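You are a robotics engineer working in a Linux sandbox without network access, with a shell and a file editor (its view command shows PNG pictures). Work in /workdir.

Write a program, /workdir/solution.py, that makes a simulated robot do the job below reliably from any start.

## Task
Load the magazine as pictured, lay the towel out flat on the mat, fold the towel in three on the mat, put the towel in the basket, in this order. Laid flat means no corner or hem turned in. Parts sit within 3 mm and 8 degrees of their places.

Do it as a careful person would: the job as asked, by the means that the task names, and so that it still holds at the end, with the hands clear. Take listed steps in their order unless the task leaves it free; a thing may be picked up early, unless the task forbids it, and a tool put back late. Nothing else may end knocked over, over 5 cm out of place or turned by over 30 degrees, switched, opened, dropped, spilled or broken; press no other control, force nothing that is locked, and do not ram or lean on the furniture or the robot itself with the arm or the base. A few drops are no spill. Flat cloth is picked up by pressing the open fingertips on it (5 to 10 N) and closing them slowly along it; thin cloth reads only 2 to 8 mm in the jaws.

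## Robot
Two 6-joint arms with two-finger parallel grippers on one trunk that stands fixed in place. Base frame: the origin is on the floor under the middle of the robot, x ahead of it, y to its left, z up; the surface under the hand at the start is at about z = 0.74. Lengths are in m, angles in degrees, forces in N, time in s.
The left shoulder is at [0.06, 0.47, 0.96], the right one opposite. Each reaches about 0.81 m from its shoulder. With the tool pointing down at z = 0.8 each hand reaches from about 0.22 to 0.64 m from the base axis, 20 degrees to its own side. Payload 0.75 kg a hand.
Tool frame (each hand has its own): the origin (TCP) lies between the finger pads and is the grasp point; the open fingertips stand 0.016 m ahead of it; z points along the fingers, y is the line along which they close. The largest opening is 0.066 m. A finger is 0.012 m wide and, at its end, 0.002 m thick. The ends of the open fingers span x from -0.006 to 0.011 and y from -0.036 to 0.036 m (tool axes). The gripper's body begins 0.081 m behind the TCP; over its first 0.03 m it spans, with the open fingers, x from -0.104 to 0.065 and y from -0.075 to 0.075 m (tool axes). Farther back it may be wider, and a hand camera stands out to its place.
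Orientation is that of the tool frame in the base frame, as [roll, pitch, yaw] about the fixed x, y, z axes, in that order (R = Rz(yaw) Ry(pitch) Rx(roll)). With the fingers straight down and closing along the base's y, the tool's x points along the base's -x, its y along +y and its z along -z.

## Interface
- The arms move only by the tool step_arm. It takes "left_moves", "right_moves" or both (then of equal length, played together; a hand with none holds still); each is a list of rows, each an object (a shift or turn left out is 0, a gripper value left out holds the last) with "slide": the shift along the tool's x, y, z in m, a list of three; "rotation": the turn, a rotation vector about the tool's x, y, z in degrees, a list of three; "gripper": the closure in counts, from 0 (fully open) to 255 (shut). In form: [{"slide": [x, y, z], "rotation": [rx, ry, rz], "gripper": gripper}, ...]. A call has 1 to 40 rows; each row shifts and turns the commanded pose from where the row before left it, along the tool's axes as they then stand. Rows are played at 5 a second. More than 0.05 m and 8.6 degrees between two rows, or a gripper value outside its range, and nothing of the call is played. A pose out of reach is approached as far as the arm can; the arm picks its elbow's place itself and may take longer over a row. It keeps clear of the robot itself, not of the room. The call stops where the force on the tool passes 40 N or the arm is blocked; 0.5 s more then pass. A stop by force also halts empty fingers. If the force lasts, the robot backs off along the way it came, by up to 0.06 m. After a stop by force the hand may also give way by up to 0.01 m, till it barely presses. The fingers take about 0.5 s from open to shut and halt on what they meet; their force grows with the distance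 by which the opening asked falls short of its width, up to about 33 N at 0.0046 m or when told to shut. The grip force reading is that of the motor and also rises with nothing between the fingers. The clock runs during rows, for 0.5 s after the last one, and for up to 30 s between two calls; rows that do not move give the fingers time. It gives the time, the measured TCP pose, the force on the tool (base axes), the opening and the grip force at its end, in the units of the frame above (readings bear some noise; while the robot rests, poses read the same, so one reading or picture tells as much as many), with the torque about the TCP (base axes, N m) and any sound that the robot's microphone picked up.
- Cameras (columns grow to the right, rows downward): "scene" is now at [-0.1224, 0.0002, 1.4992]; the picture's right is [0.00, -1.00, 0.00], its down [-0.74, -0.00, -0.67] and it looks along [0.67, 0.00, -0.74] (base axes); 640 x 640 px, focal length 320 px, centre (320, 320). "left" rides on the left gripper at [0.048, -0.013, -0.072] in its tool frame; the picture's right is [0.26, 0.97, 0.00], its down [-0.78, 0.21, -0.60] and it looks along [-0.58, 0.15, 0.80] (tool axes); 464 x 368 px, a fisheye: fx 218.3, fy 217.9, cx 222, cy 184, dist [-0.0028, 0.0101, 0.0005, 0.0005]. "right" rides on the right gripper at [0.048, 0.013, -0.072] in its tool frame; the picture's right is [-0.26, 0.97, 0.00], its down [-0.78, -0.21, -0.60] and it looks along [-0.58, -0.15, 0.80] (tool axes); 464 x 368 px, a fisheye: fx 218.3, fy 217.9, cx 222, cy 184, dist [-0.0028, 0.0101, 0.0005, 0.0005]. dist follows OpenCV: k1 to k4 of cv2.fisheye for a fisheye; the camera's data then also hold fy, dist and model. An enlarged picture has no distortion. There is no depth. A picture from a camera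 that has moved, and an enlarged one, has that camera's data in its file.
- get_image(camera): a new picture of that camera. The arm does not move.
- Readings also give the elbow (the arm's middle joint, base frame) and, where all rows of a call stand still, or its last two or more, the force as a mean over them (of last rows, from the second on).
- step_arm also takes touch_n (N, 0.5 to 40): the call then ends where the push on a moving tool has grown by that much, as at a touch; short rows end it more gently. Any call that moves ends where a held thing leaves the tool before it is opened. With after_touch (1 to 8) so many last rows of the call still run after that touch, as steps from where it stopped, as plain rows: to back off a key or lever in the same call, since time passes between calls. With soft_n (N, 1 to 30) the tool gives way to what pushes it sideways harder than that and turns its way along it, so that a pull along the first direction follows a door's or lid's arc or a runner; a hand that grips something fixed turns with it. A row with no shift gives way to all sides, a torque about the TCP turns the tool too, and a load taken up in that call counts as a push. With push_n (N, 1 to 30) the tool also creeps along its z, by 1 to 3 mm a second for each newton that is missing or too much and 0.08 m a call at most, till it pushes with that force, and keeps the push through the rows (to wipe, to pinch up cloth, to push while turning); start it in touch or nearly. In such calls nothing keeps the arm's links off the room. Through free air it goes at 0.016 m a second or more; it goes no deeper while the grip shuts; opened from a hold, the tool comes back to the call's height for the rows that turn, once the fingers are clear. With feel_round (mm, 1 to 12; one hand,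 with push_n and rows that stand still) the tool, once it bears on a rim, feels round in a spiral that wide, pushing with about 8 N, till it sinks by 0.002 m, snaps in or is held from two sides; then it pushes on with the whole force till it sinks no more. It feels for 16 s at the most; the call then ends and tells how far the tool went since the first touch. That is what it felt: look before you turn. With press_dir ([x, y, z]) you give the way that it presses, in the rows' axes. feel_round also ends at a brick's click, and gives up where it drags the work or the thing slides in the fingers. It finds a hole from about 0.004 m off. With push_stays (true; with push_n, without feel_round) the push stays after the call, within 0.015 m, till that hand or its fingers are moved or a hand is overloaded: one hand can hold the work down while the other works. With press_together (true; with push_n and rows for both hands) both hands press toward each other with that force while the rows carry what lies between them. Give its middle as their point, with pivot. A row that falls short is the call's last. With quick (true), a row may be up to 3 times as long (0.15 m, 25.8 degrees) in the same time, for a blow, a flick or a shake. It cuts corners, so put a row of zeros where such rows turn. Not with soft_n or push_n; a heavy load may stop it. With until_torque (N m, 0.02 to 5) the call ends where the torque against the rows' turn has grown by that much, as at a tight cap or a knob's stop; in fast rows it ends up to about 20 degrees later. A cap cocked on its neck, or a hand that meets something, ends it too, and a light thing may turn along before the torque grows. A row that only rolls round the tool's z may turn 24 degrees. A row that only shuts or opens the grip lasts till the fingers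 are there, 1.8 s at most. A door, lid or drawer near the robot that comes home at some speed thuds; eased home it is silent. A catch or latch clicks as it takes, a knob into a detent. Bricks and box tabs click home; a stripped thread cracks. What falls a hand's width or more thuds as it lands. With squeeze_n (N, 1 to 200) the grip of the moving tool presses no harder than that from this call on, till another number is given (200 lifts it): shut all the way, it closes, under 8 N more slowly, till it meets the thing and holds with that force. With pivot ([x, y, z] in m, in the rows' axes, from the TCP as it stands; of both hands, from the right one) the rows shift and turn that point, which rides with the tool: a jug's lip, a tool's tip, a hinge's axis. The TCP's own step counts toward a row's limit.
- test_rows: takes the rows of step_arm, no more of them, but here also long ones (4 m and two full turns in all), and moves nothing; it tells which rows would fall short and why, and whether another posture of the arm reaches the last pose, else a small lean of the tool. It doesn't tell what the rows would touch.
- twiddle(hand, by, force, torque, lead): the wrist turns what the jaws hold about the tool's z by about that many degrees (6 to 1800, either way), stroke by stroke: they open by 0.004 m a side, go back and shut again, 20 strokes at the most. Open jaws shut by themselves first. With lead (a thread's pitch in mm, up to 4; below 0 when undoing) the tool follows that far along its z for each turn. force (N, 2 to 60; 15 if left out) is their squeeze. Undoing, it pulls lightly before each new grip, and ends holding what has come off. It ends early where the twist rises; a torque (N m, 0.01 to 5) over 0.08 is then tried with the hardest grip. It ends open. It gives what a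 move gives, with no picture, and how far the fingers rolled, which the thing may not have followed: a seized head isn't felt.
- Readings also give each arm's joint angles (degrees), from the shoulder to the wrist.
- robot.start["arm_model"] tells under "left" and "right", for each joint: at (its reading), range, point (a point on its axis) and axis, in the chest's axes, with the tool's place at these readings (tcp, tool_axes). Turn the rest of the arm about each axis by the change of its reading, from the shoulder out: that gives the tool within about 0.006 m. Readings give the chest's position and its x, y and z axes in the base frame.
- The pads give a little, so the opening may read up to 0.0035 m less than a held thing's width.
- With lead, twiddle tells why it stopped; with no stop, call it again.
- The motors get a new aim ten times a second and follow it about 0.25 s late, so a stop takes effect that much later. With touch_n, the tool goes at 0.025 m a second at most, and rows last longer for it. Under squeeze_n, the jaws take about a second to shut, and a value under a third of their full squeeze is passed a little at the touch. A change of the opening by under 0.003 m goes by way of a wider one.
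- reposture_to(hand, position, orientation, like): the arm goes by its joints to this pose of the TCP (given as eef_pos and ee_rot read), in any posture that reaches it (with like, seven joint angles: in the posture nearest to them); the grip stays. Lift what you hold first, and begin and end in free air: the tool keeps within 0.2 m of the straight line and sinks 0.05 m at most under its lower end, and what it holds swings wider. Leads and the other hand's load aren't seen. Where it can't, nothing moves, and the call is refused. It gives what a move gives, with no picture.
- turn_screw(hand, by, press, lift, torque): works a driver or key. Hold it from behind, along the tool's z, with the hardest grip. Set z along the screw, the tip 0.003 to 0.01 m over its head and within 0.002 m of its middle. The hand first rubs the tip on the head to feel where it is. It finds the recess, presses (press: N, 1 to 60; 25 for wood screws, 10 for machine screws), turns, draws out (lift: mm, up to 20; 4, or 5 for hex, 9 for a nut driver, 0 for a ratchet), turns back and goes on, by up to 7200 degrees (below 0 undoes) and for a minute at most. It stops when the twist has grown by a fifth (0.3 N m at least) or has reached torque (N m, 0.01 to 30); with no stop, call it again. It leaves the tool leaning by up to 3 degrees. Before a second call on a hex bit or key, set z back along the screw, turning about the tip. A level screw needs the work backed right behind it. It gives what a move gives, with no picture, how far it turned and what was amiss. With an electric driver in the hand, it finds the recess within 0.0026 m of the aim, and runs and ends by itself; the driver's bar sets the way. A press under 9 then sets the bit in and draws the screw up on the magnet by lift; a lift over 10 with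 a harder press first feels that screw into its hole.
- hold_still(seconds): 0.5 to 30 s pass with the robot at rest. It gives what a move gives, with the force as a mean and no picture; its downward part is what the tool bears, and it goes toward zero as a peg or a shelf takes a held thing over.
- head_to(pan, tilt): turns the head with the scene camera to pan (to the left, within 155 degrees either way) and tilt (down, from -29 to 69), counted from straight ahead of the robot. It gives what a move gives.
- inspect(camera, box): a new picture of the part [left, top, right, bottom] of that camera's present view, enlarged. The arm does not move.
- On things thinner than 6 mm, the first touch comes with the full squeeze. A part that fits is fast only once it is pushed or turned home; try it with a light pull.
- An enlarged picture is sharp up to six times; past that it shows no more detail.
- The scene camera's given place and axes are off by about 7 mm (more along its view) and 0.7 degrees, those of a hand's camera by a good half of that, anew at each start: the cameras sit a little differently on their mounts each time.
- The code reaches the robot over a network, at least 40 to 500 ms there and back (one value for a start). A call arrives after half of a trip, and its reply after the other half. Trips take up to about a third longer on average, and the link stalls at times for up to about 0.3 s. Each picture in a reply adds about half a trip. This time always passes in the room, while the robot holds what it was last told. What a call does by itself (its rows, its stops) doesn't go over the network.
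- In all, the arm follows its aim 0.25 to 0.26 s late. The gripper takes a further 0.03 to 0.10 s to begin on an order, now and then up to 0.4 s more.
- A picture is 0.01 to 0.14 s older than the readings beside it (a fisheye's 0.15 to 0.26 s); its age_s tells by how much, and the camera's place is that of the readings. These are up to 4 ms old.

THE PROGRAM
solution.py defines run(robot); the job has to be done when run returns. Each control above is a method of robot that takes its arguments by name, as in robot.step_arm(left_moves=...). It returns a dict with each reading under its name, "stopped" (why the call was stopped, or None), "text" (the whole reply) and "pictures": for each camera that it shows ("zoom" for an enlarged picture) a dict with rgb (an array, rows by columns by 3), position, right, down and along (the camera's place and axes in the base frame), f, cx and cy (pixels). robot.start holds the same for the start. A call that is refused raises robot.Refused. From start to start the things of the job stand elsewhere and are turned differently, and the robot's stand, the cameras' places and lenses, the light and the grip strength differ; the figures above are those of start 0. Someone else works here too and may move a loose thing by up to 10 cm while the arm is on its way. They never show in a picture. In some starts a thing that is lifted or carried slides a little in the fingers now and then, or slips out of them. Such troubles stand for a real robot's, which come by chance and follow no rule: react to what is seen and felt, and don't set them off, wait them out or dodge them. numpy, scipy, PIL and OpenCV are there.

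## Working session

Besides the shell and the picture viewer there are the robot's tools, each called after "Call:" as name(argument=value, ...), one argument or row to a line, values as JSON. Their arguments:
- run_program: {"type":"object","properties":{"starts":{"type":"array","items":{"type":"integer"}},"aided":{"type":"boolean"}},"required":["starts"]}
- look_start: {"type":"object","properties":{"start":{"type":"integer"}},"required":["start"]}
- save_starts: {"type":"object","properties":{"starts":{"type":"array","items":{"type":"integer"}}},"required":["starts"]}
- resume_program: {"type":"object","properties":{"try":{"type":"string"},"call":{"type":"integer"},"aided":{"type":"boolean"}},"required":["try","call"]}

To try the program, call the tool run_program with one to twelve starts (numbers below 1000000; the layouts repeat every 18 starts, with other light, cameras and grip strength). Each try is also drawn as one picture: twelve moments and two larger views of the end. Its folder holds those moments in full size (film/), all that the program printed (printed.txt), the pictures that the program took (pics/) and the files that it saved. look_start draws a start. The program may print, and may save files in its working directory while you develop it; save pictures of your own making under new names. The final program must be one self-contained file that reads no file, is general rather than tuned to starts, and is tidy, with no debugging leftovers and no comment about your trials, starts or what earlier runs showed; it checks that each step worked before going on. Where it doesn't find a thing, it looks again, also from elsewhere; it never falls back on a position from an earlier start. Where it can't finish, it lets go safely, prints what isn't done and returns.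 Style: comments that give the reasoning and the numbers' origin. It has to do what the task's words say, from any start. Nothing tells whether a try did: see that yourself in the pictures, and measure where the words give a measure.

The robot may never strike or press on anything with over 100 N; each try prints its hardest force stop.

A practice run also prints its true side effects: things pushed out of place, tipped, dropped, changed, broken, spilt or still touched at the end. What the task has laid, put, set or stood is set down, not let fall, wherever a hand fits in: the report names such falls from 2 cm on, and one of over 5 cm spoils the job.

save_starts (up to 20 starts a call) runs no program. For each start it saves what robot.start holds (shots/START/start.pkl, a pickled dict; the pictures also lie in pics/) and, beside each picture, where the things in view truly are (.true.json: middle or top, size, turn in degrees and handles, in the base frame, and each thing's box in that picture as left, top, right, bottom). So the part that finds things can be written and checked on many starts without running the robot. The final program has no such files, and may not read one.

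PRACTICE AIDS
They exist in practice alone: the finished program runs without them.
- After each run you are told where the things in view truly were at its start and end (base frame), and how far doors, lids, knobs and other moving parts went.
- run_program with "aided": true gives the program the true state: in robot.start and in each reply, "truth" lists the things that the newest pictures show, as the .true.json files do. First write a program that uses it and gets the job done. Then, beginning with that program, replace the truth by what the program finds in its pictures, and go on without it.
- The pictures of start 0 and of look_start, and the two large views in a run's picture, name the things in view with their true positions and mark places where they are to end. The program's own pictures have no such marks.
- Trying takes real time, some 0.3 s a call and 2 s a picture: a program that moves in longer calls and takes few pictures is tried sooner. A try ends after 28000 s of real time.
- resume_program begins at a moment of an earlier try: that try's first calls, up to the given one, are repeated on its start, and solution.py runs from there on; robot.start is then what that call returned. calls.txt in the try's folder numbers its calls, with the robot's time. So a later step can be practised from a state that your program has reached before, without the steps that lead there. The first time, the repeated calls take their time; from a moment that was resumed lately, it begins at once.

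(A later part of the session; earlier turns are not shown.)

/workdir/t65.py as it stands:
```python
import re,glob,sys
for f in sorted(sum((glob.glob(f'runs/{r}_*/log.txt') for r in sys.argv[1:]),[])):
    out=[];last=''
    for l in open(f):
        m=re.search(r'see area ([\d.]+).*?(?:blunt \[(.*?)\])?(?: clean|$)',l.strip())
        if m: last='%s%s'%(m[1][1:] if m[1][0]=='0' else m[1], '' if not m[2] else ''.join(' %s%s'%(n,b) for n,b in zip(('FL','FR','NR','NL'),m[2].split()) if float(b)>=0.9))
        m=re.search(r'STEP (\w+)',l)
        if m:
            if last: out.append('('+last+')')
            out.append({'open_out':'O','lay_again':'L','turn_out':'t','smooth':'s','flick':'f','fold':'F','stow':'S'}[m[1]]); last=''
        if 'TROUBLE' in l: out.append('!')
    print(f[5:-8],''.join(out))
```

```bash
cd /workdir && python3 t65.py 055 | cut -c1-1500; echo; tail -30 runs/055_start69/log.txt | cut -c1-220; grep -n "def leaned_out" -A14 src/*.py; grep -n "def travel" -A45 src/b_arm.py
```

```text
055_start37 (.28)O(.90)t(.99)F(.34)S
055_start54 (.36)O(.89)t(.99)F(.35)S
055_start57 (.38)O(.88 FR1.4)t(.99)F(.35)S
055_start58 (.32)O!(.32)O(.88)t(.88)t(.90)tL(.86)t(.88)t(.89)t(.89)L(.89)t(.88)t(.87)t(.87)L(.87)t(.88)t(.91 FL1.1)tO(.84 FL1.)t(.87)t(.88)t(.92)L(.85)t(.89)t(.89)tL(.84)t(.86)t(.89 FL1.4)tL
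055_start59 (.29)O(.76 FR4.3 NL1.9)O(.75 FR1.8 NR2.)L(.88)t(.94)tfs(.95)tfs(.95)tfL(.86)t(.88)t(.91 FR0.9)t(.91 FR1.1)L(.88)t(.89 FR0.9)t(.88 FR1.2)t(.85)O(.89)t(.99)F(.35)S
055_start61 (.38)O(.82 FR1.3 NR1.4)L(.90 NL1.6)f(.90 NL1.)fL(.87 NR1.7)f(.87 NR1.6)fL(.91 NL1.4)f(.91 NL1.4)fL(.86 NR1.6)f(.86 NR1.7)fO(.70)O!(.35)O(.89 NL1.)t(.96 FR1.5 NL1.1)t(.99 FR1. NL1.)F(.34)S
055_start63 (.29)O(.94 FL1.2 NR1.6)L!(.90 FL0.9 NR1.6)L!(.86 FL0.9 NR1.8)L(.84)t(.94 FR1.1)t(.94 FR2.6)tL(.91 NR1.6)f(.91 NR1.4)fO(.83)t(.92 FL1.6)t(.95)t(.96)fs(.96)fs(.96 NR1.1)fL(.89)t(.98)fs(.99)F(.37)S
055_start66 (.32)O(.88)t(.89 FR0.9)tL(.91)t(1.00)F(.33)S
055_start68 (.30)O(.88 FR1.1)t(.95 FR2.)t(.95 FR1.1)tf(.95)tfs(.96)tfs(.96)tfL(.91)t(.99)F(.33)S
055_start69 
055_start70 (.35)O(.85)t(.86 FL1.5)t(.92 FL1.5)tL(.85 NL1.8)f(.85)t(.95 FR1.1)t(.95)t(.97 FR1.7)f(.99)F(.35)S
055_start71 (.30)O(.58)O(.92 FL1.4 NR1.7)f(.92 FL1.3 NR2.)fL(.85)t(.97 FR1.2)tf(.97 FR1.8)tfL(.89 NR1.6)f(.89 NR1.6)fL(.85 FL1.5 FR0.9)t(.86)t(.89 FR1.8)t(.95 FR1.9)f(.95 FR1.9)fO(.87 FR0.9)t(.93)t(.92)t(.93 FR0.9)L(.88)t(.97)fs(.97)fsF(.36)S

  File "solution.py", line 2523, in run
    try: main(robot)
         ~~~~^^^^^^^
  File "solution.py", line 2632, in main
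    loaded = attempt(robot, loader.run)
  File "solution.py", line 2617, in attempt
    step(*arguments)
    ~~~~^^^^^^^^^^^^
  File "solution.py", line 1573, in run
    self.load()
    ~~~~~~~~~^^
  File "solution.py", line 1546, in load
    while self.free_cups(kind) and self.load_one(kind):
                                   ~~~~~~~~~~~~~^^^^^^
  File "solution.py", line 1536, in load_one
    return bool(fallen) and not plan and self.stand_up(fallen[0])
                                         ~~~~~~~~~~~~~^^^^^^^^^^^
  File "solution.py", line 2492, in g
    r=f(s,*a,**k); log('[%.0f #%d v%d]'%(_RIG[0].reply['time_s'],_RIG[0].robot.n,_N[0]),name,fmt(s,a,r)); return r
  File "solution.py", line 1503, in stand_up
    travel(rig, self.room, arm, over, arm.leaned_out(over, pointing(heading(over - arm.shoulder))), 0.05)
    ~~~~~~^^^^^^^^^^^^^^^^^^^^^^^^^^^^^^^^^^^^^^^^^^^^^^^^^^^^^^^^^^^^^^^^^^^^^^^^^^^^^^^^^^^^^^^^^^^^^^^
  File "solution.py", line 1073, in travel
    ends = [(up, arm.leaned_out(up, R0)), (over, arm.leaned_out(over, R))]
                                                 ~~~~~~~~~~~~~~^^^^^^^^^
  File "solution.py", line 333, in leaned_out
    leaned = turn(np.radians(lean) * np.cross(outward, UP)) @ R
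             ~~~~~~~~~~~~~~~~~~~~~~~~~~~~~~~~~~~~~~~~~~~~~~~^~~
ValueError: matmul: Input operand 1 does not have enough dimensions (has 0, gufunc core with signature (n?,k),(k,m?)->(n?,m?) requires 1)

src/b_arm.py:122:    def leaned_out(self, p, R, most=50):
src/b_arm.py-123-        """R with the fingers leaned away from the shoulder just enough to reach p, or None.
src/b_arm.py-124-        1 cm of reach is kept in hand for corrections."""
src/b_arm.py-125-        outward = unit(at_height(p - self.shoulder, 0))
src/b_arm.py-126-        for lean in range(0, most + 1, 2):
src/b_arm.py-127-            leaned = turn(np.radians(lean) * np.cross(outward, UP)) @ R
src/b_arm.py-128-            if self.reaches(p + 0.01 * outward, leaned):
src/b_arm.py-129-                return leaned
src/b_arm.py-130-        return None
src/b_arm.py-131-
src/b_arm.py-132-    def lag(self, a, drift):
src/b_arm.py-133-        """Command minus resting angle for joints that have moved the way `drift` says.
src/b_arm.py-134-
src/b_arm.py-135-        A joint sags under the weight beyond it (link masses estimated from the arm's size) and
src/b_arm.py-136-        sticks within a band that grows with that load. The degrees below are a linear fit of
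```

```bash
cd /workdir && cat src/e_magazine.py
```

```text
# ----------------------------------------------------------------------------
# Loading the magazine
# ----------------------------------------------------------------------------

# A tip is a short cylinder under a dome; the cover is a clear disc with a yellow rim and hub.
TIP_RADIUS, TIP_SHANK = 0.008, 0.015
TIP_HEIGHT = TIP_SHANK + TIP_RADIUS
KINDS = "plain", "coated"
COVER_RADIUS, HUB_RADIUS, HUB_HEIGHT, HOLE_RADIUS = 0.062, 0.0172, 0.020, 0.0057


def tip_outline(base, axis, eye):
    """Points and outward normals of a tip's outline as seen from `eye`, for one or many bases.
    The first 9 are on the dome, the next 9 on the foot, the last 6 on the sides."""
    base = np.asarray(base, float)[..., None, :]
    sight = unit(eye - base - TIP_SHANK / 2 * axis)
    side = unit(np.cross(axis, sight))
    angles = np.radians(np.linspace(10, 170, 9))[:, None]
    front = np.cross(side, axis) * np.where(sight @ axis < 0, -1, 1)[..., None]
    dome = np.cos(angles) * side + np.sin(angles) * np.cross(sight, side)
    foot = np.cos(angles) * side + np.sin(angles) * front
    flanks = np.array([[-1], [1]] * 3) * side
    heights = TIP_SHANK * np.r_[[1] * 9, [0] * 9, 0.2, 0.2, 0.5, 0.5, 0.8, 0.8][:, None]
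    points = base + heights * axis + TIP_RADIUS * np.concatenate([dome, foot, flanks], -2)
    return points, np.concatenate([dome, unit(np.cos(angles) * side - np.sin(angles) * np.cross(sight, side)), flanks], -2)


def tip_scores(view, bases, axis=UP):
    """How well a tip's outline fits the picture at each base, from 0 to 1: the colour must
    change across the outline all round, and be alike just outside it."""
    scale = view.f[0] / norm(bases.mean(0) - view.p)
    image = np.log(blur(view.rgb, max(0.0006 * scale, 0.7)) + 8)
    points, normals = tip_outline(bases, axis, view.p)
    pixels = view.project(points + 0.0045 * normals)
    inner, outer = (sample(image, view.project(points + step * normals)) for step in (-0.0015, 0.0015))
    step, beyond = norm(inner - outer), norm(sample(image, pixels) - outer)
    return (np.clip((step - beyond) / 0.25, -0.5, 1) * view.inside(pixels)).mean(-1)


def tip_kind(view, base, axis=UP):
    points = base + np.linspace(0.3, 0.9, 7)[:, None] * TIP_HEIGHT * axis
    r, g, b = sample(blur(view.rgb, 1.5), view.project(points)).mean(0)
    return "plain" if r > 1.35 * b else "coated"


def hidden_pixels(view, room, cover):
    """Mask of the picture's parts that show the magazine, the card or the cover's hub."""
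    magazine, card = room.magazine, room.card
    plate = Rectangle(at_height(magazine.centre, PLATE_Z), magazine.yaw, [PLATE_SIDE] * 2).corners()
    circle = np.array([direction(a) for a in range(0, 360, 20)])
    foot = card.corners()[:2]
    solids = [np.vstack([plate, plate - 0.008 * UP]),
              np.vstack([magazine.centre + 0.06 * circle + z * UP for z in (-0.012, 0.011)]),
              np.vstack([foot, foot + CARD_HEIGHT * (UP + np.tan(CARD_LEAN) * card.axes[0])])]
    if cover is not None:
        solids.append(np.vstack([cover + HUB_RADIUS * circle + z * UP for z in (0, HUB_HEIGHT)]))
    mask = np.zeros(view.rgb.shape[:2], np.uint8)
    for solid in solids:
        cv2.fillConvexPoly(mask, cv2.convexHull(np.round(view.project(solid)).astype(np.int32)), 1)
    return mask


def find_tips(view, centre, half, hidden=None, least=0.66):
    """The upright tips on a square of the table that score at least so much, best first.
    None is sought wholly within the mask `hidden`."""
    plan = Plan(centre, half, 0.002)
    bases = plan.grid(TABLE_Z)
    scores = tip_scores(view, bases.reshape(-1, 3)).reshape(plan.size, -1).astype(np.float32)
    if hidden is not None:
        scores[np.all([sample(hidden, view.project(bases + z * UP)) for z in (0, TIP_SHANK)], axis=0)] = 0
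    tips = []
    while scores.max() > least:
        cell = cv2.minMaxLoc(scores)[3]
        tips.append(Part(plan.points(cell, TABLE_Z), tip_kind(view, plan.points(cell, TABLE_Z))))
        cv2.circle(scores, cell, 7, 0, -1)
    return tips


def fit_tip(view, near):
    """The tip, upright or fallen, whose outline fits best near a point; None if none does."""
    middles = Plan(near, 0.018, 0.0015).grid(0).reshape(-1, 3)
    best = 0.66, None
    for axis in [UP] + [direction(angle) for angle in range(0, 360, 10)]:
        bases = middles + TABLE_Z * UP + (0 if axis is UP else TIP_RADIUS * UP - TIP_HEIGHT / 2 * axis)
        scores = tip_scores(view, bases, axis)
        if scores.max() > best[0]:
            # With 36 ways to lie, one may well beat the upright outline narrowly.
            best = scores.max() + 0.05 * (axis is UP), Part(bases[scores.argmax()], tip_kind(view, bases[scores.argmax()], axis), axis)
    return best[1]


def cup_tints(view, magazine):
    """Red against blue where each cup's tip would show, with the light disc as 1. A coated tip
    raises a blue cup's 0.2 to 0.55 by 0.23 or more, a copper one a black cup's 1 by 2 or more."""
    image, ring = blur(view.rgb, 0.8), np.array([direction(a) for a in range(0, 360, 30)])
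    domes = magazine.cups[:, None] + np.vstack([0.002 * ring[::3], 0.0045 * ring]) + (TIP_HEIGHT - 0.004) * UP
    r, _, b = (np.median(sample(image, view.project(domes)), axis=1)
               / np.median(sample(image, view.project(magazine.centre + 0.024 * ring)), axis=0)).T
    return r / b


def yellowness(rgb):
    r, g, b = np.moveaxis(blur(rgb, 0.8), -1, 0)
    return np.clip((np.minimum(r, 1.3 * g) - b) / (r + b + 30) - 2 * np.maximum(r - 1.5 * g, 0) / (r + 30), 0, 1)


def find_cover(view, centre, half, z=TABLE_Z):
    """The middle of the cover's underside on a level square, by its yellow rim and hub, or None."""
    plan = Plan(centre, half, 0.001)
    yellow = yellowness(view.rgb)
    radius = norm(np.dstack(np.meshgrid(*[np.arange(-70, 71) * plan.cell] * 2)))

    def mean(height, inner, outer):
        ring = ((radius >= inner) & (radius < outer)).astype(np.float32)
        return cv2.filter2D(plan.draw(view, z + height, yellow), -1, ring / ring.sum())

    rim = mean(0.003, COVER_RADIUS - 0.0015, COVER_RADIUS + 0.0015) - mean(0.003, COVER_RADIUS + 0.005, COVER_RADIUS + 0.008)
    _, score, _, cell = cv2.minMaxLoc(np.minimum(rim, mean(HUB_HEIGHT, 0.007, 0.013)))
    return plan.points(cell, z) if score > 0.08 else None


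YAWS = np.arange(-150, 91, 15)      # what the left wrist reaches all over its side


class Part:
    """A loose part: a plain or a coated tip, or the cover. Its axis points away from its foot."""

    def __init__(self, foot, kind, axis=UP):
        self.foot, self.kind, self.axis, self.is_tip, self.fallen = foot, kind, axis, kind != "cover", axis is not UP
        self.radius, self.height = (TIP_RADIUS, TIP_HEIGHT) if self.is_tip else (HUB_RADIUS, HUB_HEIGHT)
        self.middle = foot + self.height / 2 * axis

    def grip(self, lean):
        """From the foot to the finger ends. A tip is held as low as leaves the fingers' lower
        corners over the cup's rim when it is nearly home; the hub, clear of the cover's disc."""
        return ((0.010 if self.is_tip else 0.008) + 0.006 * abs(np.sin(np.radians(lean)))) * UP

    def locate(self, view, foot, reach, held=False, least=0.45):
        """The foot's place by the part's outline near `foot`; None unless so much of that is found."""
        if self.is_tip:
            points, normals = tip_outline(foot, UP, view.p)
            used = np.r_[1:8, 10:17] if held else slice(None)       # the fingers hide the flanks
            shift, share = place_outline(view, points[used], normals[used], reach, False)
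        else:
            # The hub's light top, against its hole and against the ground beyond it.
            ways = np.array([direction(heading(foot - view.p) + a) for a in range(-180, 180, 15)])
            far = ways[9:16]
            shift, share = place_outline(view, foot + HUB_HEIGHT * UP + np.vstack([HOLE_RADIUS * ways, HUB_RADIUS * far]),
                                         np.vstack([ways, -far]), reach, True)
        return foot + shift if share > least else None

    def carrying(self, magazine, goal, yaws, lean):
        """The hand's poses that carry the part to over its place: low, so that it has little
        way to fall, and round the pin."""
        centre = magazine.centre
        distance, first = norm((self.foot - centre)[:2]), heading(self.foot - centre)
        # 1 cm over standing tips; then 7 mm over those in their cups, or over the pin.
        low = max(TABLE_Z + TIP_HEIGHT + 0.010, self.foot[2] + 0.015)
        high, rise = (CUP_FLOOR_Z + TIP_HEIGHT + 0.007, 0.09) if self.is_tip else (PIN_Z + 0.007, 0.09)
        feet = [at_height(self.foot, low)]
        if distance > rise + (0.03 if self.is_tip else 0.07):
            feet.append(at_height(centre + (rise + (0.02 if self.is_tip else 0.06)) * direction(first), low))
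        if not self.is_tip:
            feet.append(at_height(feet[-1], CUP_FLOOR_Z + TIP_HEIGHT))
        feet.append(at_height(centre + min(distance, rise) * direction(first), high))
        swing = wrap(heading(goal - centre) - first)
        if self.is_tip and abs(swing) > 60:
            feet.append(at_height(centre + 0.055 * direction(first + swing / 2), high))
        feet = np.array(feet + [at_height(goal, high)])
        way = np.r_[0, np.cumsum(norm(np.diff(feet, axis=0)) + 1e-6)]
        return [(foot + self.grip(lean), pointing(np.interp(gone, [0, way[-1]], yaws), lean)) for foot, gone in zip(feet, way)]


def fit_cup(view, cup, R):
    """A cup's place by those edges that a hand over it, with axes R, leaves in sight; or None."""
    ways = np.array([direction(heading(R[:, 0]) + a) for a in range(-66, 67, 11)] * 2)
    outward = np.repeat([1, -1], 13)
    points = cup + np.repeat([CUP_OUTER, CUP_INNER], 13)[:, None] * ways
    # A wall that faces the camera is bounded by its foot, any other by its rim.
    points[:, 2] = np.where(np.sum((view.p - points) * ways, 1) * outward > 0, CUP_FLOOR_Z + 0.0005, CUP_RIM_Z - 0.001)
    shift, share = place_outline(view, points, outward[:, None] * ways, 0.006, True)
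    return cup + shift if share > 0.6 else None


class Loader:
    """Loads the magazine with the left hand as its card shows: the plain (copper) tips into
    the black cups, the coated (grey) ones into the blue cups, then the cover onto the pin."""

    def __init__(self, rig, room):
        self.rig, self.room, self.arm, self.magazine = rig, room, rig.left, room.magazine
        self.filled, self.tips, self.cover = set(), [], None
        self.empty = None           # the tints of the empty cups in this light
        self.shifts = []            # where the hand's camera saw cups, against the head's
        self.failures = []          # (foot, yaw) of the attempts that came to nothing
        self.phantoms = []          # where something seemed a fallen tip from afar, and was none

    def free_cups(self, kind):
        """Farthest first: the near ones leave most freedom for tips that are awkward to take."""
        cups = [k for k in range(CUP_COUNT) if k not in self.filled and self.magazine.blue[k] == (kind == "coated")]
        return sorted(cups, key=lambda k: -norm(self.magazine.cups[k] - self.arm.shoulder))

    def note_obstacles(self):
        feet = [tip.foot for tip in self.tips if not tip.fallen] + [self.magazine.cups[k] for k in self.filled]
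        self.room.posts = [(foot, TIP_RADIUS, foot[2] + TIP_HEIGHT, TIP_RADIUS) for foot in feet]
        self.room.posts += [(tip.middle, 0.014, TABLE_Z + 2 * TIP_RADIUS, TIP_RADIUS) for tip in self.tips if tip.fallen]
        if self.cover is not None:
            foot = self.cover.foot
            self.room.posts += [(foot, HUB_RADIUS, foot[2] + HUB_HEIGHT, 0), (foot, COVER_RADIUS + 0.002, foot[2] + 0.006, 0)]

    def views(self):
        """Pictures, each with the square of the table that is searched in it: the head's of the
        parts' side, the hand's from over the magazine and from the left, the head's of the mat."""
        rig, arm, mat = self.rig, self.arm, self.room.mat
        withdraw(rig, self.room, arm)
        middle = mat.centre + [0.02, 0.42, 0]
        yield rig.look_over(middle, 0.32), middle, 0.36
        for offset, yaw, target, half in (([0, 0, 0.15], 0, [0.08, 0.02, 0], 0.12), ([-0.08, 0.2, 0.2], -60, [-0.05, 0.1, 0], 0.22)):
            p, target = self.magazine.centre + offset, self.magazine.centre + target
            travel(rig, self.room, arm, p, arm.leaned_out(p, pointing(yaw, 22)), MAX_OPENING)
            yield rig.close_up(arm, target, half + 0.04), target, half
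        withdraw(rig, self.room, arm)
        yield rig.look_over(mat.centre, 0.2), mat.centre, 0.2

    def survey(self):
        """Find the loose parts anew, in as many views as it takes, and see which cups are filled."""
        plate, found = Rectangle(self.magazine.centre, self.magazine.yaw, [PLATE_SIDE] * 2), []

        def new(tip):
            taken = [(other.middle, 0.014) for other in found] + [(cover, COVER_RADIUS)] * (cover is not None)
            taken += [(phantom, 0.014) for phantom in self.phantoms if tip and tip.fallen]
            return tip and plate.outside(tip.foot) > 0.004 and all(norm((tip.middle - middle)[:2]) > radius for middle, radius in taken)

        def complete():
            self.tips = [tip for kind in KINDS for tip in [tip for tip in found if tip.kind == kind][:len(self.free_cups(kind))]]
            self.note_obstacles()
            return len(self.tips) + len(self.filled) == CUP_COUNT

        for index, (view, middle, half) in enumerate(self.views()):
            if index == 0:
                cover = find_cover(view, middle, 0.4)
                self.cover = None if cover is None else Part(cover, "cover")
                tints, blue = cup_tints(view, self.magazine), self.magazine.blue
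                if self.empty is None:
                    self.empty = np.minimum(tints, np.where(blue, 0.55, 1.2))
                self.filled = set(np.flatnonzero(tints > self.empty + np.where(blue, 0.12, 1)))
            hidden = hidden_pixels(view, self.room, cover)
            found += [tip for tip in find_tips(view, middle, half, hidden) if new(tip)]
            if not complete():
                # A fallen tip still fits an upright outline in part.
                for guess in [tip for tip in find_tips(view, middle, half, hidden, 0.35) if new(tip)][:8]:
                    found += filter(new, [fit_tip(view, guess.foot)])
            if complete():
                return

    def stances(self, part, foot, lean, spare):
        """The yaws, each with a cost, at which the hand fits round the part at this foot."""
        arm, p, outward = self.arm, foot + part.grip(lean), heading(foot - self.arm.shoulder)
        found = []
        for yaw in YAWS:
            R = pointing(yaw, lean)
            if all(arm.reaches(p + step, R) for step in (0.008 * direction(outward), 0.035 * UP)):
                free = self.room.clearance(p, R, 2 * part.radius + spare, skip=part.foot)
                if free > 0.002:
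                    # Narrow gaps count against a yaw, and so does a nearly straight wrist, which turns wildly.
                    straight = max(15 - np.degrees(abs(arm.solve(p, R)[4])), 0)
                    failed = sum(norm(foot - other) < 0.01 and abs(yaw - tried) < 20 for other, tried in self.failures)
                    found.append((abs(wrap(yaw - outward)) + 8000 * max(0.008 - free, 0) + 5 * straight + 80 * failed, yaw))
        return found

    def plan(self, part, goal):
        """The hand's yaws at the part and at its place, and its lean, which has to be the same at
        both; None if there are none. Upright fingers that face away from the shoulder are best."""
        for lean in sorted(range(-24, 37, 4), key=lambda lean: abs(lean) + 10 * (lean < 0)):
            places = self.stances(part, goal, lean, 0.008)
            picks = self.stances(part, part.foot, lean, 0.014) if places else []
            pairs = sorted((cost + other + abs(pick - place) / 2, pick, place) for cost, pick in picks for other, place in places)
            for _, *yaws in pairs[:8]:
                joints = self.arm.solve(part.foot + part.grip(lean), pointing(yaws[0], lean))
                if self.room.passable(self.arm, joints, part.carrying(self.magazine, goal, yaws, lean), 2 * part.radius, part.foot):
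                    return yaws, lean
        return None

    def holds(self, part):
        """The jaws read up to 3.5 mm less than what they hold (robot's data)."""
        return abs(self.arm.opening - 2 * part.radius + 0.0015) < 0.003

    def descend(self, p, R, opening):
        """Come down to a pose within a millimetre or two, by correcting 12 mm over it."""
        rig, arm = self.rig, self.arm
        rig.go(arm, p + 0.012 * UP, R, speed=0.06, opening=opening)
        rig.correct(arm)
        rig.go(arm, p, speed=0.04)
        if abs((arm.pose()[0] - p)[2]) > 0.0015:
            # The first correction can overshoot; the second starts from a settled arm.
            rig.correct(arm)
            rig.go(arm, p + 0.012 * UP, speed=0.06)
            rig.go(arm, p, speed=0.04)

    def pick(self, part, yaw, lean):
        """Look at the part from just over it, take it and lift it 15 mm. Returns its foot in
        the tool's axes, or None if it is not there or not held."""
        rig, arm, grip = self.rig, self.arm, part.grip(lean)
        travel(rig, self.room, arm, part.foot + (part.height + 0.014) * UP, pointing(yaw, lean), min(2 * part.radius + 0.028, MAX_OPENING))
        view = rig.close_up(arm, part.foot + 0.01 * UP, part.radius + 0.022)
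        # Other things fit up to 45 % of a tip's outline. A grey tip in the hand's shadow may show
        # little more, so less will do each time that the head has seen it there again.
        again = sum(norm(part.foot - other) < 0.01 for other, _ in self.failures[:-1])
        foot = part.locate(view, part.foot, 0.012, least=max(0.56 - 0.06 * again, 0.35) if part.is_tip else 0.45)
        if foot is None or part.is_tip and tip_kind(view, foot) != part.kind:
            return None
        part.foot = foot
        self.descend(foot + grip, pointing(yaw, lean), 2 * part.radius + 0.014)
        p, R = arm.pose()
        held = R.T @ (foot - p) * [1, 0, 1]         # the jaws centre it between them
        rig.grip(arm, 0.0, rest=3)
        if self.holds(part):
            rig.go(arm, foot + grip + 0.015 * UP, speed=0.08, rest=1)
            p, R = arm.pose()
            seen = part.locate(rig.close_up(arm, p + R @ held + 0.01 * UP, part.radius + 0.022), p + R @ held, 0.005, held=True)
            if self.holds(part):
                return held if seen is None else R.T @ (seen - p)
        self.let_go(part)
        return None

    def let_go(self, part):
        rig, arm = self.rig, self.arm
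        above = arm.aim()[0] + 0.025 * UP
        rig.grip(arm, 2 * part.radius + 0.009, rest=1)
        # The robot stops once when it notices that the part stays behind.
        if rig.go(arm, above, speed=0.06):
            rig.go(arm, above, speed=0.06)

    def insert(self, part, held, goal, mouth):
        """Lower the held part's foot through the height `mouth` to `goal`; True once it is in."""
        rig, arm = self.rig, self.arm
        hand = goal - arm.aim()[1] @ held
        for z in (mouth + 0.011, mouth + 0.003):
            rig.go(arm, hand + (z - goal[2]) * UP, speed=0.04)
            rig.correct(arm)
        # A part that has caught at the mouth keeps the hand over its aim. The first step is short,
        # as more than a few newtons would swing it round in the jaws. Halfway is as good as in.
        for z, slack in ((mouth - 0.006, 0.0037), (goal[2], (mouth - goal[2]) / 2)):
            if rig.go(arm, hand + (z - goal[2]) * UP, speed=0.025) or (arm.pose()[0] - arm.aim()[0])[2] > slack:
                return False
        return True

    def deliver(self, part, held, goal, lean):
        """From over its place, put the held part in; True once it is. It has 1 mm of play there,
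        so after a catch it is tried a little more than that to each side."""
        rig, arm, over = self.rig, self.arm, self.arm.aim()
        for angle, distance in ((0, 0), (0, 0.0013), (180, 0.0013), (90, 0.0013), (270, 0.0013), (0, 0.0026), (180, 0.0026)):
            if not self.holds(part):
                break
            cup = fit_cup(rig.close_up(arm, goal + 0.02 * UP, 0.032), goal, arm.pose()[1]) if part.is_tip else None
            if cup is not None:
                self.shifts.append(cup - goal)
            shift = np.median(self.shifts or [np.zeros(3)], axis=0) if cup is None else self.shifts[-1]
            # A tip goes as deep as leaves the fingers over the rim; the last millimetres it settles by itself.
            spare = max(0.0015 + (part.grip(lean) + over[1] @ held)[2], 0.0005) if part.is_tip else 0
            aside = distance * direction(heading(over[1][:, 0]) + angle)
            if self.insert(part, held, goal + shift + aside + spare * UP, CUP_RIM_Z if part.is_tip else PIN_Z):
                return self.holds(part)
            rig.go(arm, *over, speed=0.05, rest=1)
        return False

    def move(self, part, goal, yaws, lean):
        """Take a part to its place; True if it was let go there."""
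        rig, arm = self.rig, self.arm
        self.failures.append((part.foot, yaws[0]))      # of no account once the part has left that place
        held = self.pick(part, yaws[0], lean)
        if held is None:
            return False
        path = part.carrying(self.magazine, goal, yaws, lean)
        try:
            arrived = not rig.move({arm: path}, speed=0.15, rest=1) and self.deliver(part, held, goal, lean)
        except OutOfReach:
            arrived = False
        if self.holds(part) and not arrived:
            # Back to where it stood, to be taken anew.
            nearest = np.argmin([norm(p - arm.pose()[0]) for p, _ in path])
            rig.move({arm: path[nearest::-1] + [(part.foot - path[0][1] @ held, path[0][1])]}, speed=0.06)
        self.let_go(part)
        return arrived

    def rightings(self, tip):
        """Ways to set a fallen tip on its foot, as the hand's poses where it takes it and lets go.
        The hand leans over the dome, and then as far the other way as its housing allows; the
        last few degrees the tip rights itself. Failing that, it is turned to lie more handily."""
        p, towards = at_height(tip.foot + 0.009 * tip.axis, TABLE_Z + 0.0065), heading(self.arm.shoulder - tip.foot)
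        for first, last in ((48, -38), (-38, 48), (42, -28), (-28, 42)):
            R = pointing(heading(-np.sign(first) * tip.axis), first)
            for yaw in sorted(YAWS, key=lambda yaw: abs(wrap(yaw - yaw_of(R)))):
                change = pointing(yaw, last) @ R.T
                low = (change @ (tip.foot - p))[2] - TIP_RADIUS * norm((change @ tip.axis)[:2])
                yield (p, R), (at_height(p, TABLE_Z + 0.001 - low), change @ R)
        for lean in (0, 16):
            for flip in (0, 180):
                yield (p, pointing(heading(tip.axis) + flip, lean)), (p + 0.001 * UP, pointing(towards + flip, lean))

    def stand_up(self, tip):
        """Look at a tip that seems fallen from above, and set it on its foot.
        Returns True if it turns out to stand already."""
        rig, arm, middle, index = self.rig, self.arm, tip.middle, self.tips.index(tip)
        over = at_height(middle, TABLE_Z + 0.05)
        travel(rig, self.room, arm, over, arm.leaned_out(over, pointing(heading(over - arm.shoulder))), 0.05)
        tip = fit_tip(rig.close_up(arm, middle, 0.045), middle)
        if tip is None:
            self.phantoms.append(middle)
            return False
        if not tip.fallen:
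            self.tips[index] = tip
            self.note_obstacles()
            return True
        for first, last in self.rightings(tip):
            poses = [raised(first, 0.035), first, raised(first, 0.035), raised(last, 0.035), last]
            if arm.reaches(*poses[0]) and self.room.passable(arm, arm.solve(*poses[0]), poses, 0.026, middle):
                travel(rig, self.room, arm, *poses[0], 0.03)
                self.descend(*first, 0.03)
                rig.grip(arm, 0.0, rest=3)
                if self.holds(tip):
                    rig.move({arm: poses[2:4]}, speed=0.08)
                    self.descend(*last, None)
                self.let_go(tip)
                break
        return False

    def load_one(self, kind):
        """Put a tip into one of the free cups. Returns whether all is still as it was surveyed."""
        tips = sorted((tip for tip in self.tips if tip.kind == kind), key=lambda tip: -norm(tip.foot - self.arm.shoulder))
        jobs = ((tip, k, self.plan(tip, self.magazine.cups[k])) for k in self.free_cups(kind) for tip in tips if not tip.fallen)
        tip, k, plan = next((job for job in jobs if job[2]), (None, None, None))
        if plan and self.move(tip, self.magazine.cups[k], *plan):
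            self.filled.add(k)
            self.tips.remove(tip)
            self.note_obstacles()
            return True
        fallen = [tip for tip in tips if tip.fallen]
        return bool(fallen) and not plan and self.stand_up(fallen[0])

    def load(self):
        """Fill the cups kind by kind, till the head sees them all filled."""
        for _ in range(20):
            self.survey()
            if len(self.filled) == CUP_COUNT:
                return
            try:
                for kind in KINDS:
                    while self.free_cups(kind) and self.load_one(kind):
                        pass
                    if self.free_cups(kind):
                        break
            except Trouble as trouble:
                print("Trying again, as %s." % trouble)
        raise Trouble("not all tips are in the magazine")

    def close(self):
        """Put the cover on, and see that it lies on the post."""
        goal = at_height(self.magazine.centre, POST_Z)
        for _ in range(4):
            plan = self.cover and self.plan(self.cover, goal)
            try:
                if plan and self.move(self.cover, goal, *plan):
                    self.cover.foot = goal
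                    self.note_obstacles()
            except Trouble as trouble:
                print("Trying again, as %s." % trouble)
            withdraw(self.rig, self.room, self.arm)
            seen = find_cover(self.rig.look_over(goal, 0.1), goal, 0.09, POST_Z)
            if seen is not None and norm(seen - goal) < 0.005:
                return
            self.survey()
        raise Trouble("the cover is not on the magazine")

    def run(self):
        self.load()
        self.close()
```

```bash
cd /workdir && grep -n "" runs/055_start69/log.txt | sed -n '1,200p' | grep -v "^.*File\|~~~" | tail -42 | cut -c1-200; echo ----; grep -n -i "cover\|survey" runs/055_start37/log.txt | cut -c1-260 | head -30; sed -n '/^def travel/,/^def withdraw/p' src/d_room.py
```

```text
25:[255 #181 v47] insert (False, array([2. , 3.2, 0. ]), array([1. , 0.6, 5.9]))
26:[261 #187 v48] insert (True, array([1.9, 3.3, 0. ]), array([ 0.8, -0.4,  1.2]))
27:[265 #189 v48] move True
28:[274 #198 v50] pick ('coated', array([0.5138, 0.3784, 0.74  ]), -15, 8, array([ 3.1,  0.6, 11.5]), 0.0144)
29:[282 #204 v51] insert (True, array([2.6, 3.8, 0. ]), array([-0.1,  0. ,  1.6]))
30:[285 #206 v51] move True
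31:[296 #215 v53] pick ('coated', array([0.5093, 0.4163, 0.74  ]), -15, 8, array([-1.1,  0.8, 10.9]), 0.0144)
32:[304 #221 v54] insert (True, array([2.4, 3. , 0. ]), array([0.3, 0.6, 1.7]))
33:[308 #223 v54] move True
34:[318 #232 v56] pick ('coated', array([0.4232, 0.3542, 0.74  ]), -15, 0, array([-0.1, -0.2,  9.4]), 0.0144)
35:[327 #238 v57] insert (True, array([2.1, 3.4, 0. ]), array([-0.1, -0.2,  1.3]))
36:[330 #240 v57] move True
37:[344 #251 v59] pick ('coated', array([0.4172, 0.4588, 0.74  ]), 0, 0, array([0.3, 0.3, 8.3]), 0.0144)
38:[352 #257 v60] insert (True, array([2. , 3.2, 0. ]), array([0.1, 0.1, 1.2]))
39:[356 #259 v60] move True
40:[360 #263 v61] stand_up (array([0.6528, 0.2573, 0.748 ]), 90)
41:[367 #266 v62] survey (['c_'], [0, 1, 2, 3, 4, 6, 7, 8, 9], array([0.5478, 0.5578, 0.74  ]))
42:[378 #269 v63] stand_up (array([0.662 , 0.2688, 0.748 ]), -120)
43:[385 #272 v64] survey (['c_'], [0, 1, 2, 3, 4, 6, 7, 8, 9], array([0.5478, 0.5578, 0.74  ]))
44:[396 #275 v65] stand_up (array([0.662 , 0.2688, 0.748 ]), -120)
45:[412 #280 v67] survey (['c_'], [0, 1, 2, 3, 4, 6, 7, 8, 9], array([0.5478, 0.5578, 0.74  ]))
46:[415 #283 v68] stand_up (array([0.6534, 0.2731, 0.748 ]), 180)
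47:[422 #286 v69] survey (['c_'], [0, 1, 2, 3, 4, 6, 7, 8, 9], array([0.5478, 0.5578, 0.74  ]))
48:[433 #289 v70] stand_up (array([0.662 , 0.2688, 0.748 ]), -120)
49:[440 #292 v71] survey (['c_'], [0, 1, 2, 3, 4, 6, 7, 8, 9], array([0.5478, 0.5578, 0.74  ]))
50:[451 #295 v72] stand_up (array([0.662 , 0.2688, 0.748 ]), -120)
51:[458 #298 v73] survey (['c_'], [0, 1, 2, 3, 4, 6, 7, 8, 9], array([0.5478, 0.5578, 0.74  ]))
52:[469 #301 v74] stand_up (array([0.662 , 0.2688, 0.748 ]), -120)
53:[484 #306 v76] survey (['c_'], [0, 1, 2, 3, 4, 6, 7, 8, 9], array([0.5478, 0.5578, 0.74  ]))
54:Traceback (most recent call last):
56:    try: main(robot)
59:    loaded = attempt(robot, loader.run)
61:    step(*arguments)
64:    self.load()
67:    while self.free_cups(kind) and self.load_one(kind):
70:    return bool(fallen) and not plan and self.stand_up(fallen[0])
73:    r=f(s,*a,**k); log('[%.0f #%d v%d]'%(_RIG[0].reply['time_s'],_RIG[0].robot.n,_N[0]),name,fmt(s,a,r)); return r
75:    travel(rig, self.room, arm, over, arm.leaned_out(over, pointing(heading(over - arm.shoulder))), 0.05)
78:    ends = [(up, arm.leaned_out(up, R0)), (over, arm.leaned_out(over, R))]
81:    leaned = turn(np.radians(lean) * np.cross(outward, UP)) @ R
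83:ValueError: matmul: Input operand 1 does not have enough dimensions (has 0, gufunc core with signature (n?,k),(k,m?)->(n?,m?) requires 1)
84:
----
1:[80 #51 v24] survey (['p', 'p', 'p', 'p', 'p', 'c', 'c', 'c', 'c', 'c'], [], array([0.5342, 0.3971, 0.74  ]))
32:[273 #223 v55] survey ([], [0, 1, 2, 3, 4, 5, 6, 7, 8, 9], array([0.5342, 0.3971, 0.74  ]))
33:[279 #226 v56] pick ('cover', array([0.5342, 0.3971, 0.74  ]), -15, 0, None, 0.0623)
35:[283 #230 v58] survey ([], [0, 1, 2, 3, 4, 5, 6, 7, 8, 9], array([0.5342, 0.3971, 0.74  ]))
36:[290 #233 v59] pick ('cover', array([0.5342, 0.3971, 0.74  ]), -45, 0, None, 0.0623)
38:[294 #237 v61] survey ([], [0, 1, 2, 3, 4, 5, 6, 7, 8, 9], array([0.5342, 0.3971, 0.74  ]))
39:[300 #240 v62] pick ('cover', array([0.5342, 0.3971, 0.74  ]), 15, 0, None, 0.0623)
41:[305 #244 v64] survey ([], [0, 1, 2, 3, 4, 5, 6, 7, 8, 9], array([0.5342, 0.3971, 0.74  ]))
42:[311 #247 v65] pick ('cover', array([0.5342, 0.3971, 0.74  ]), -75, 0, None, 0.0623)
44:[316 #251 v67] survey ([], [0, 1, 2, 3, 4, 5, 6, 7, 8, 9], array([0.5342, 0.3971, 0.74  ]))
def travel(rig, room, arm, p, R, opening, lowest=TABLE_Z + 0.085):
    """Take an empty hand up, across and down to a pose, as low as the things in its way allow."""
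    def go(pose, exact=True, **options):
        reason = rig.move({arm: [pose]}, persist=True, **options)
        # Near a straight wrist the arm may fall a little short, which is no harm on the way.
        if reason and (exact or "short by" not in reason):
            raise Trouble("a move was cut short (%s)" % reason)

    (p0, R0), other = arm.aim(), arm_shape(rig.other(arm), rig.other(arm).goal)
    if norm(p - p0) < 0.03 and norm(turn_vector(R0.T @ R)) < 0.1:
        return go((p, R), speed=0.1, opening=opening)
    for z in lowest + np.array([0, 0.05, 0.11, 0.18]):
        # Away from the table the fingers stand as the arm reaches best.
        up, over = at_height(p0, max(z, p0[2])), at_height(p, max(z, p[2]))
        ends = [(up, arm.leaned_out(up, R0)), (over, arm.leaned_out(over, R))]
        if any(end[1] is None for end in ends):
            continue
        # The joints turn evenly between the two, into the posture that leads down to the pose.
        try:
            start, end = arm.solve(*ends[0], arm.goal), rig.leg(arm, arm.solve(p, R), ends[1], 8, False)[-1]
        except OutOfReach:
            continue
        if all(room.clearance(*arm.pose_of(joints), MAX_OPENING) > 0.005 and apart(arm_shape(arm, joints), other) > 0.012
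               for joints in np.linspace(start, end, 20)[1:]):
            if up[2] > p0[2] + 0.001:
                go((*ends[0], arm.goal), False, speed=0.15, swing=np.abs(start - arm.goal).max() > 1)
            go((*ends[1], end), False, speed=0.25, swing=True, opening=opening)
            if np.abs(arm.goal - end).max() > np.radians(1):
                rig.anchor(arm, end)
            return go((p, R), speed=0.12, rest=1) if over[2] > p[2] + 0.001 else None
    raise Trouble("the %s hand has no free way" % arm.name)


def withdraw(rig, room, *arms):
```

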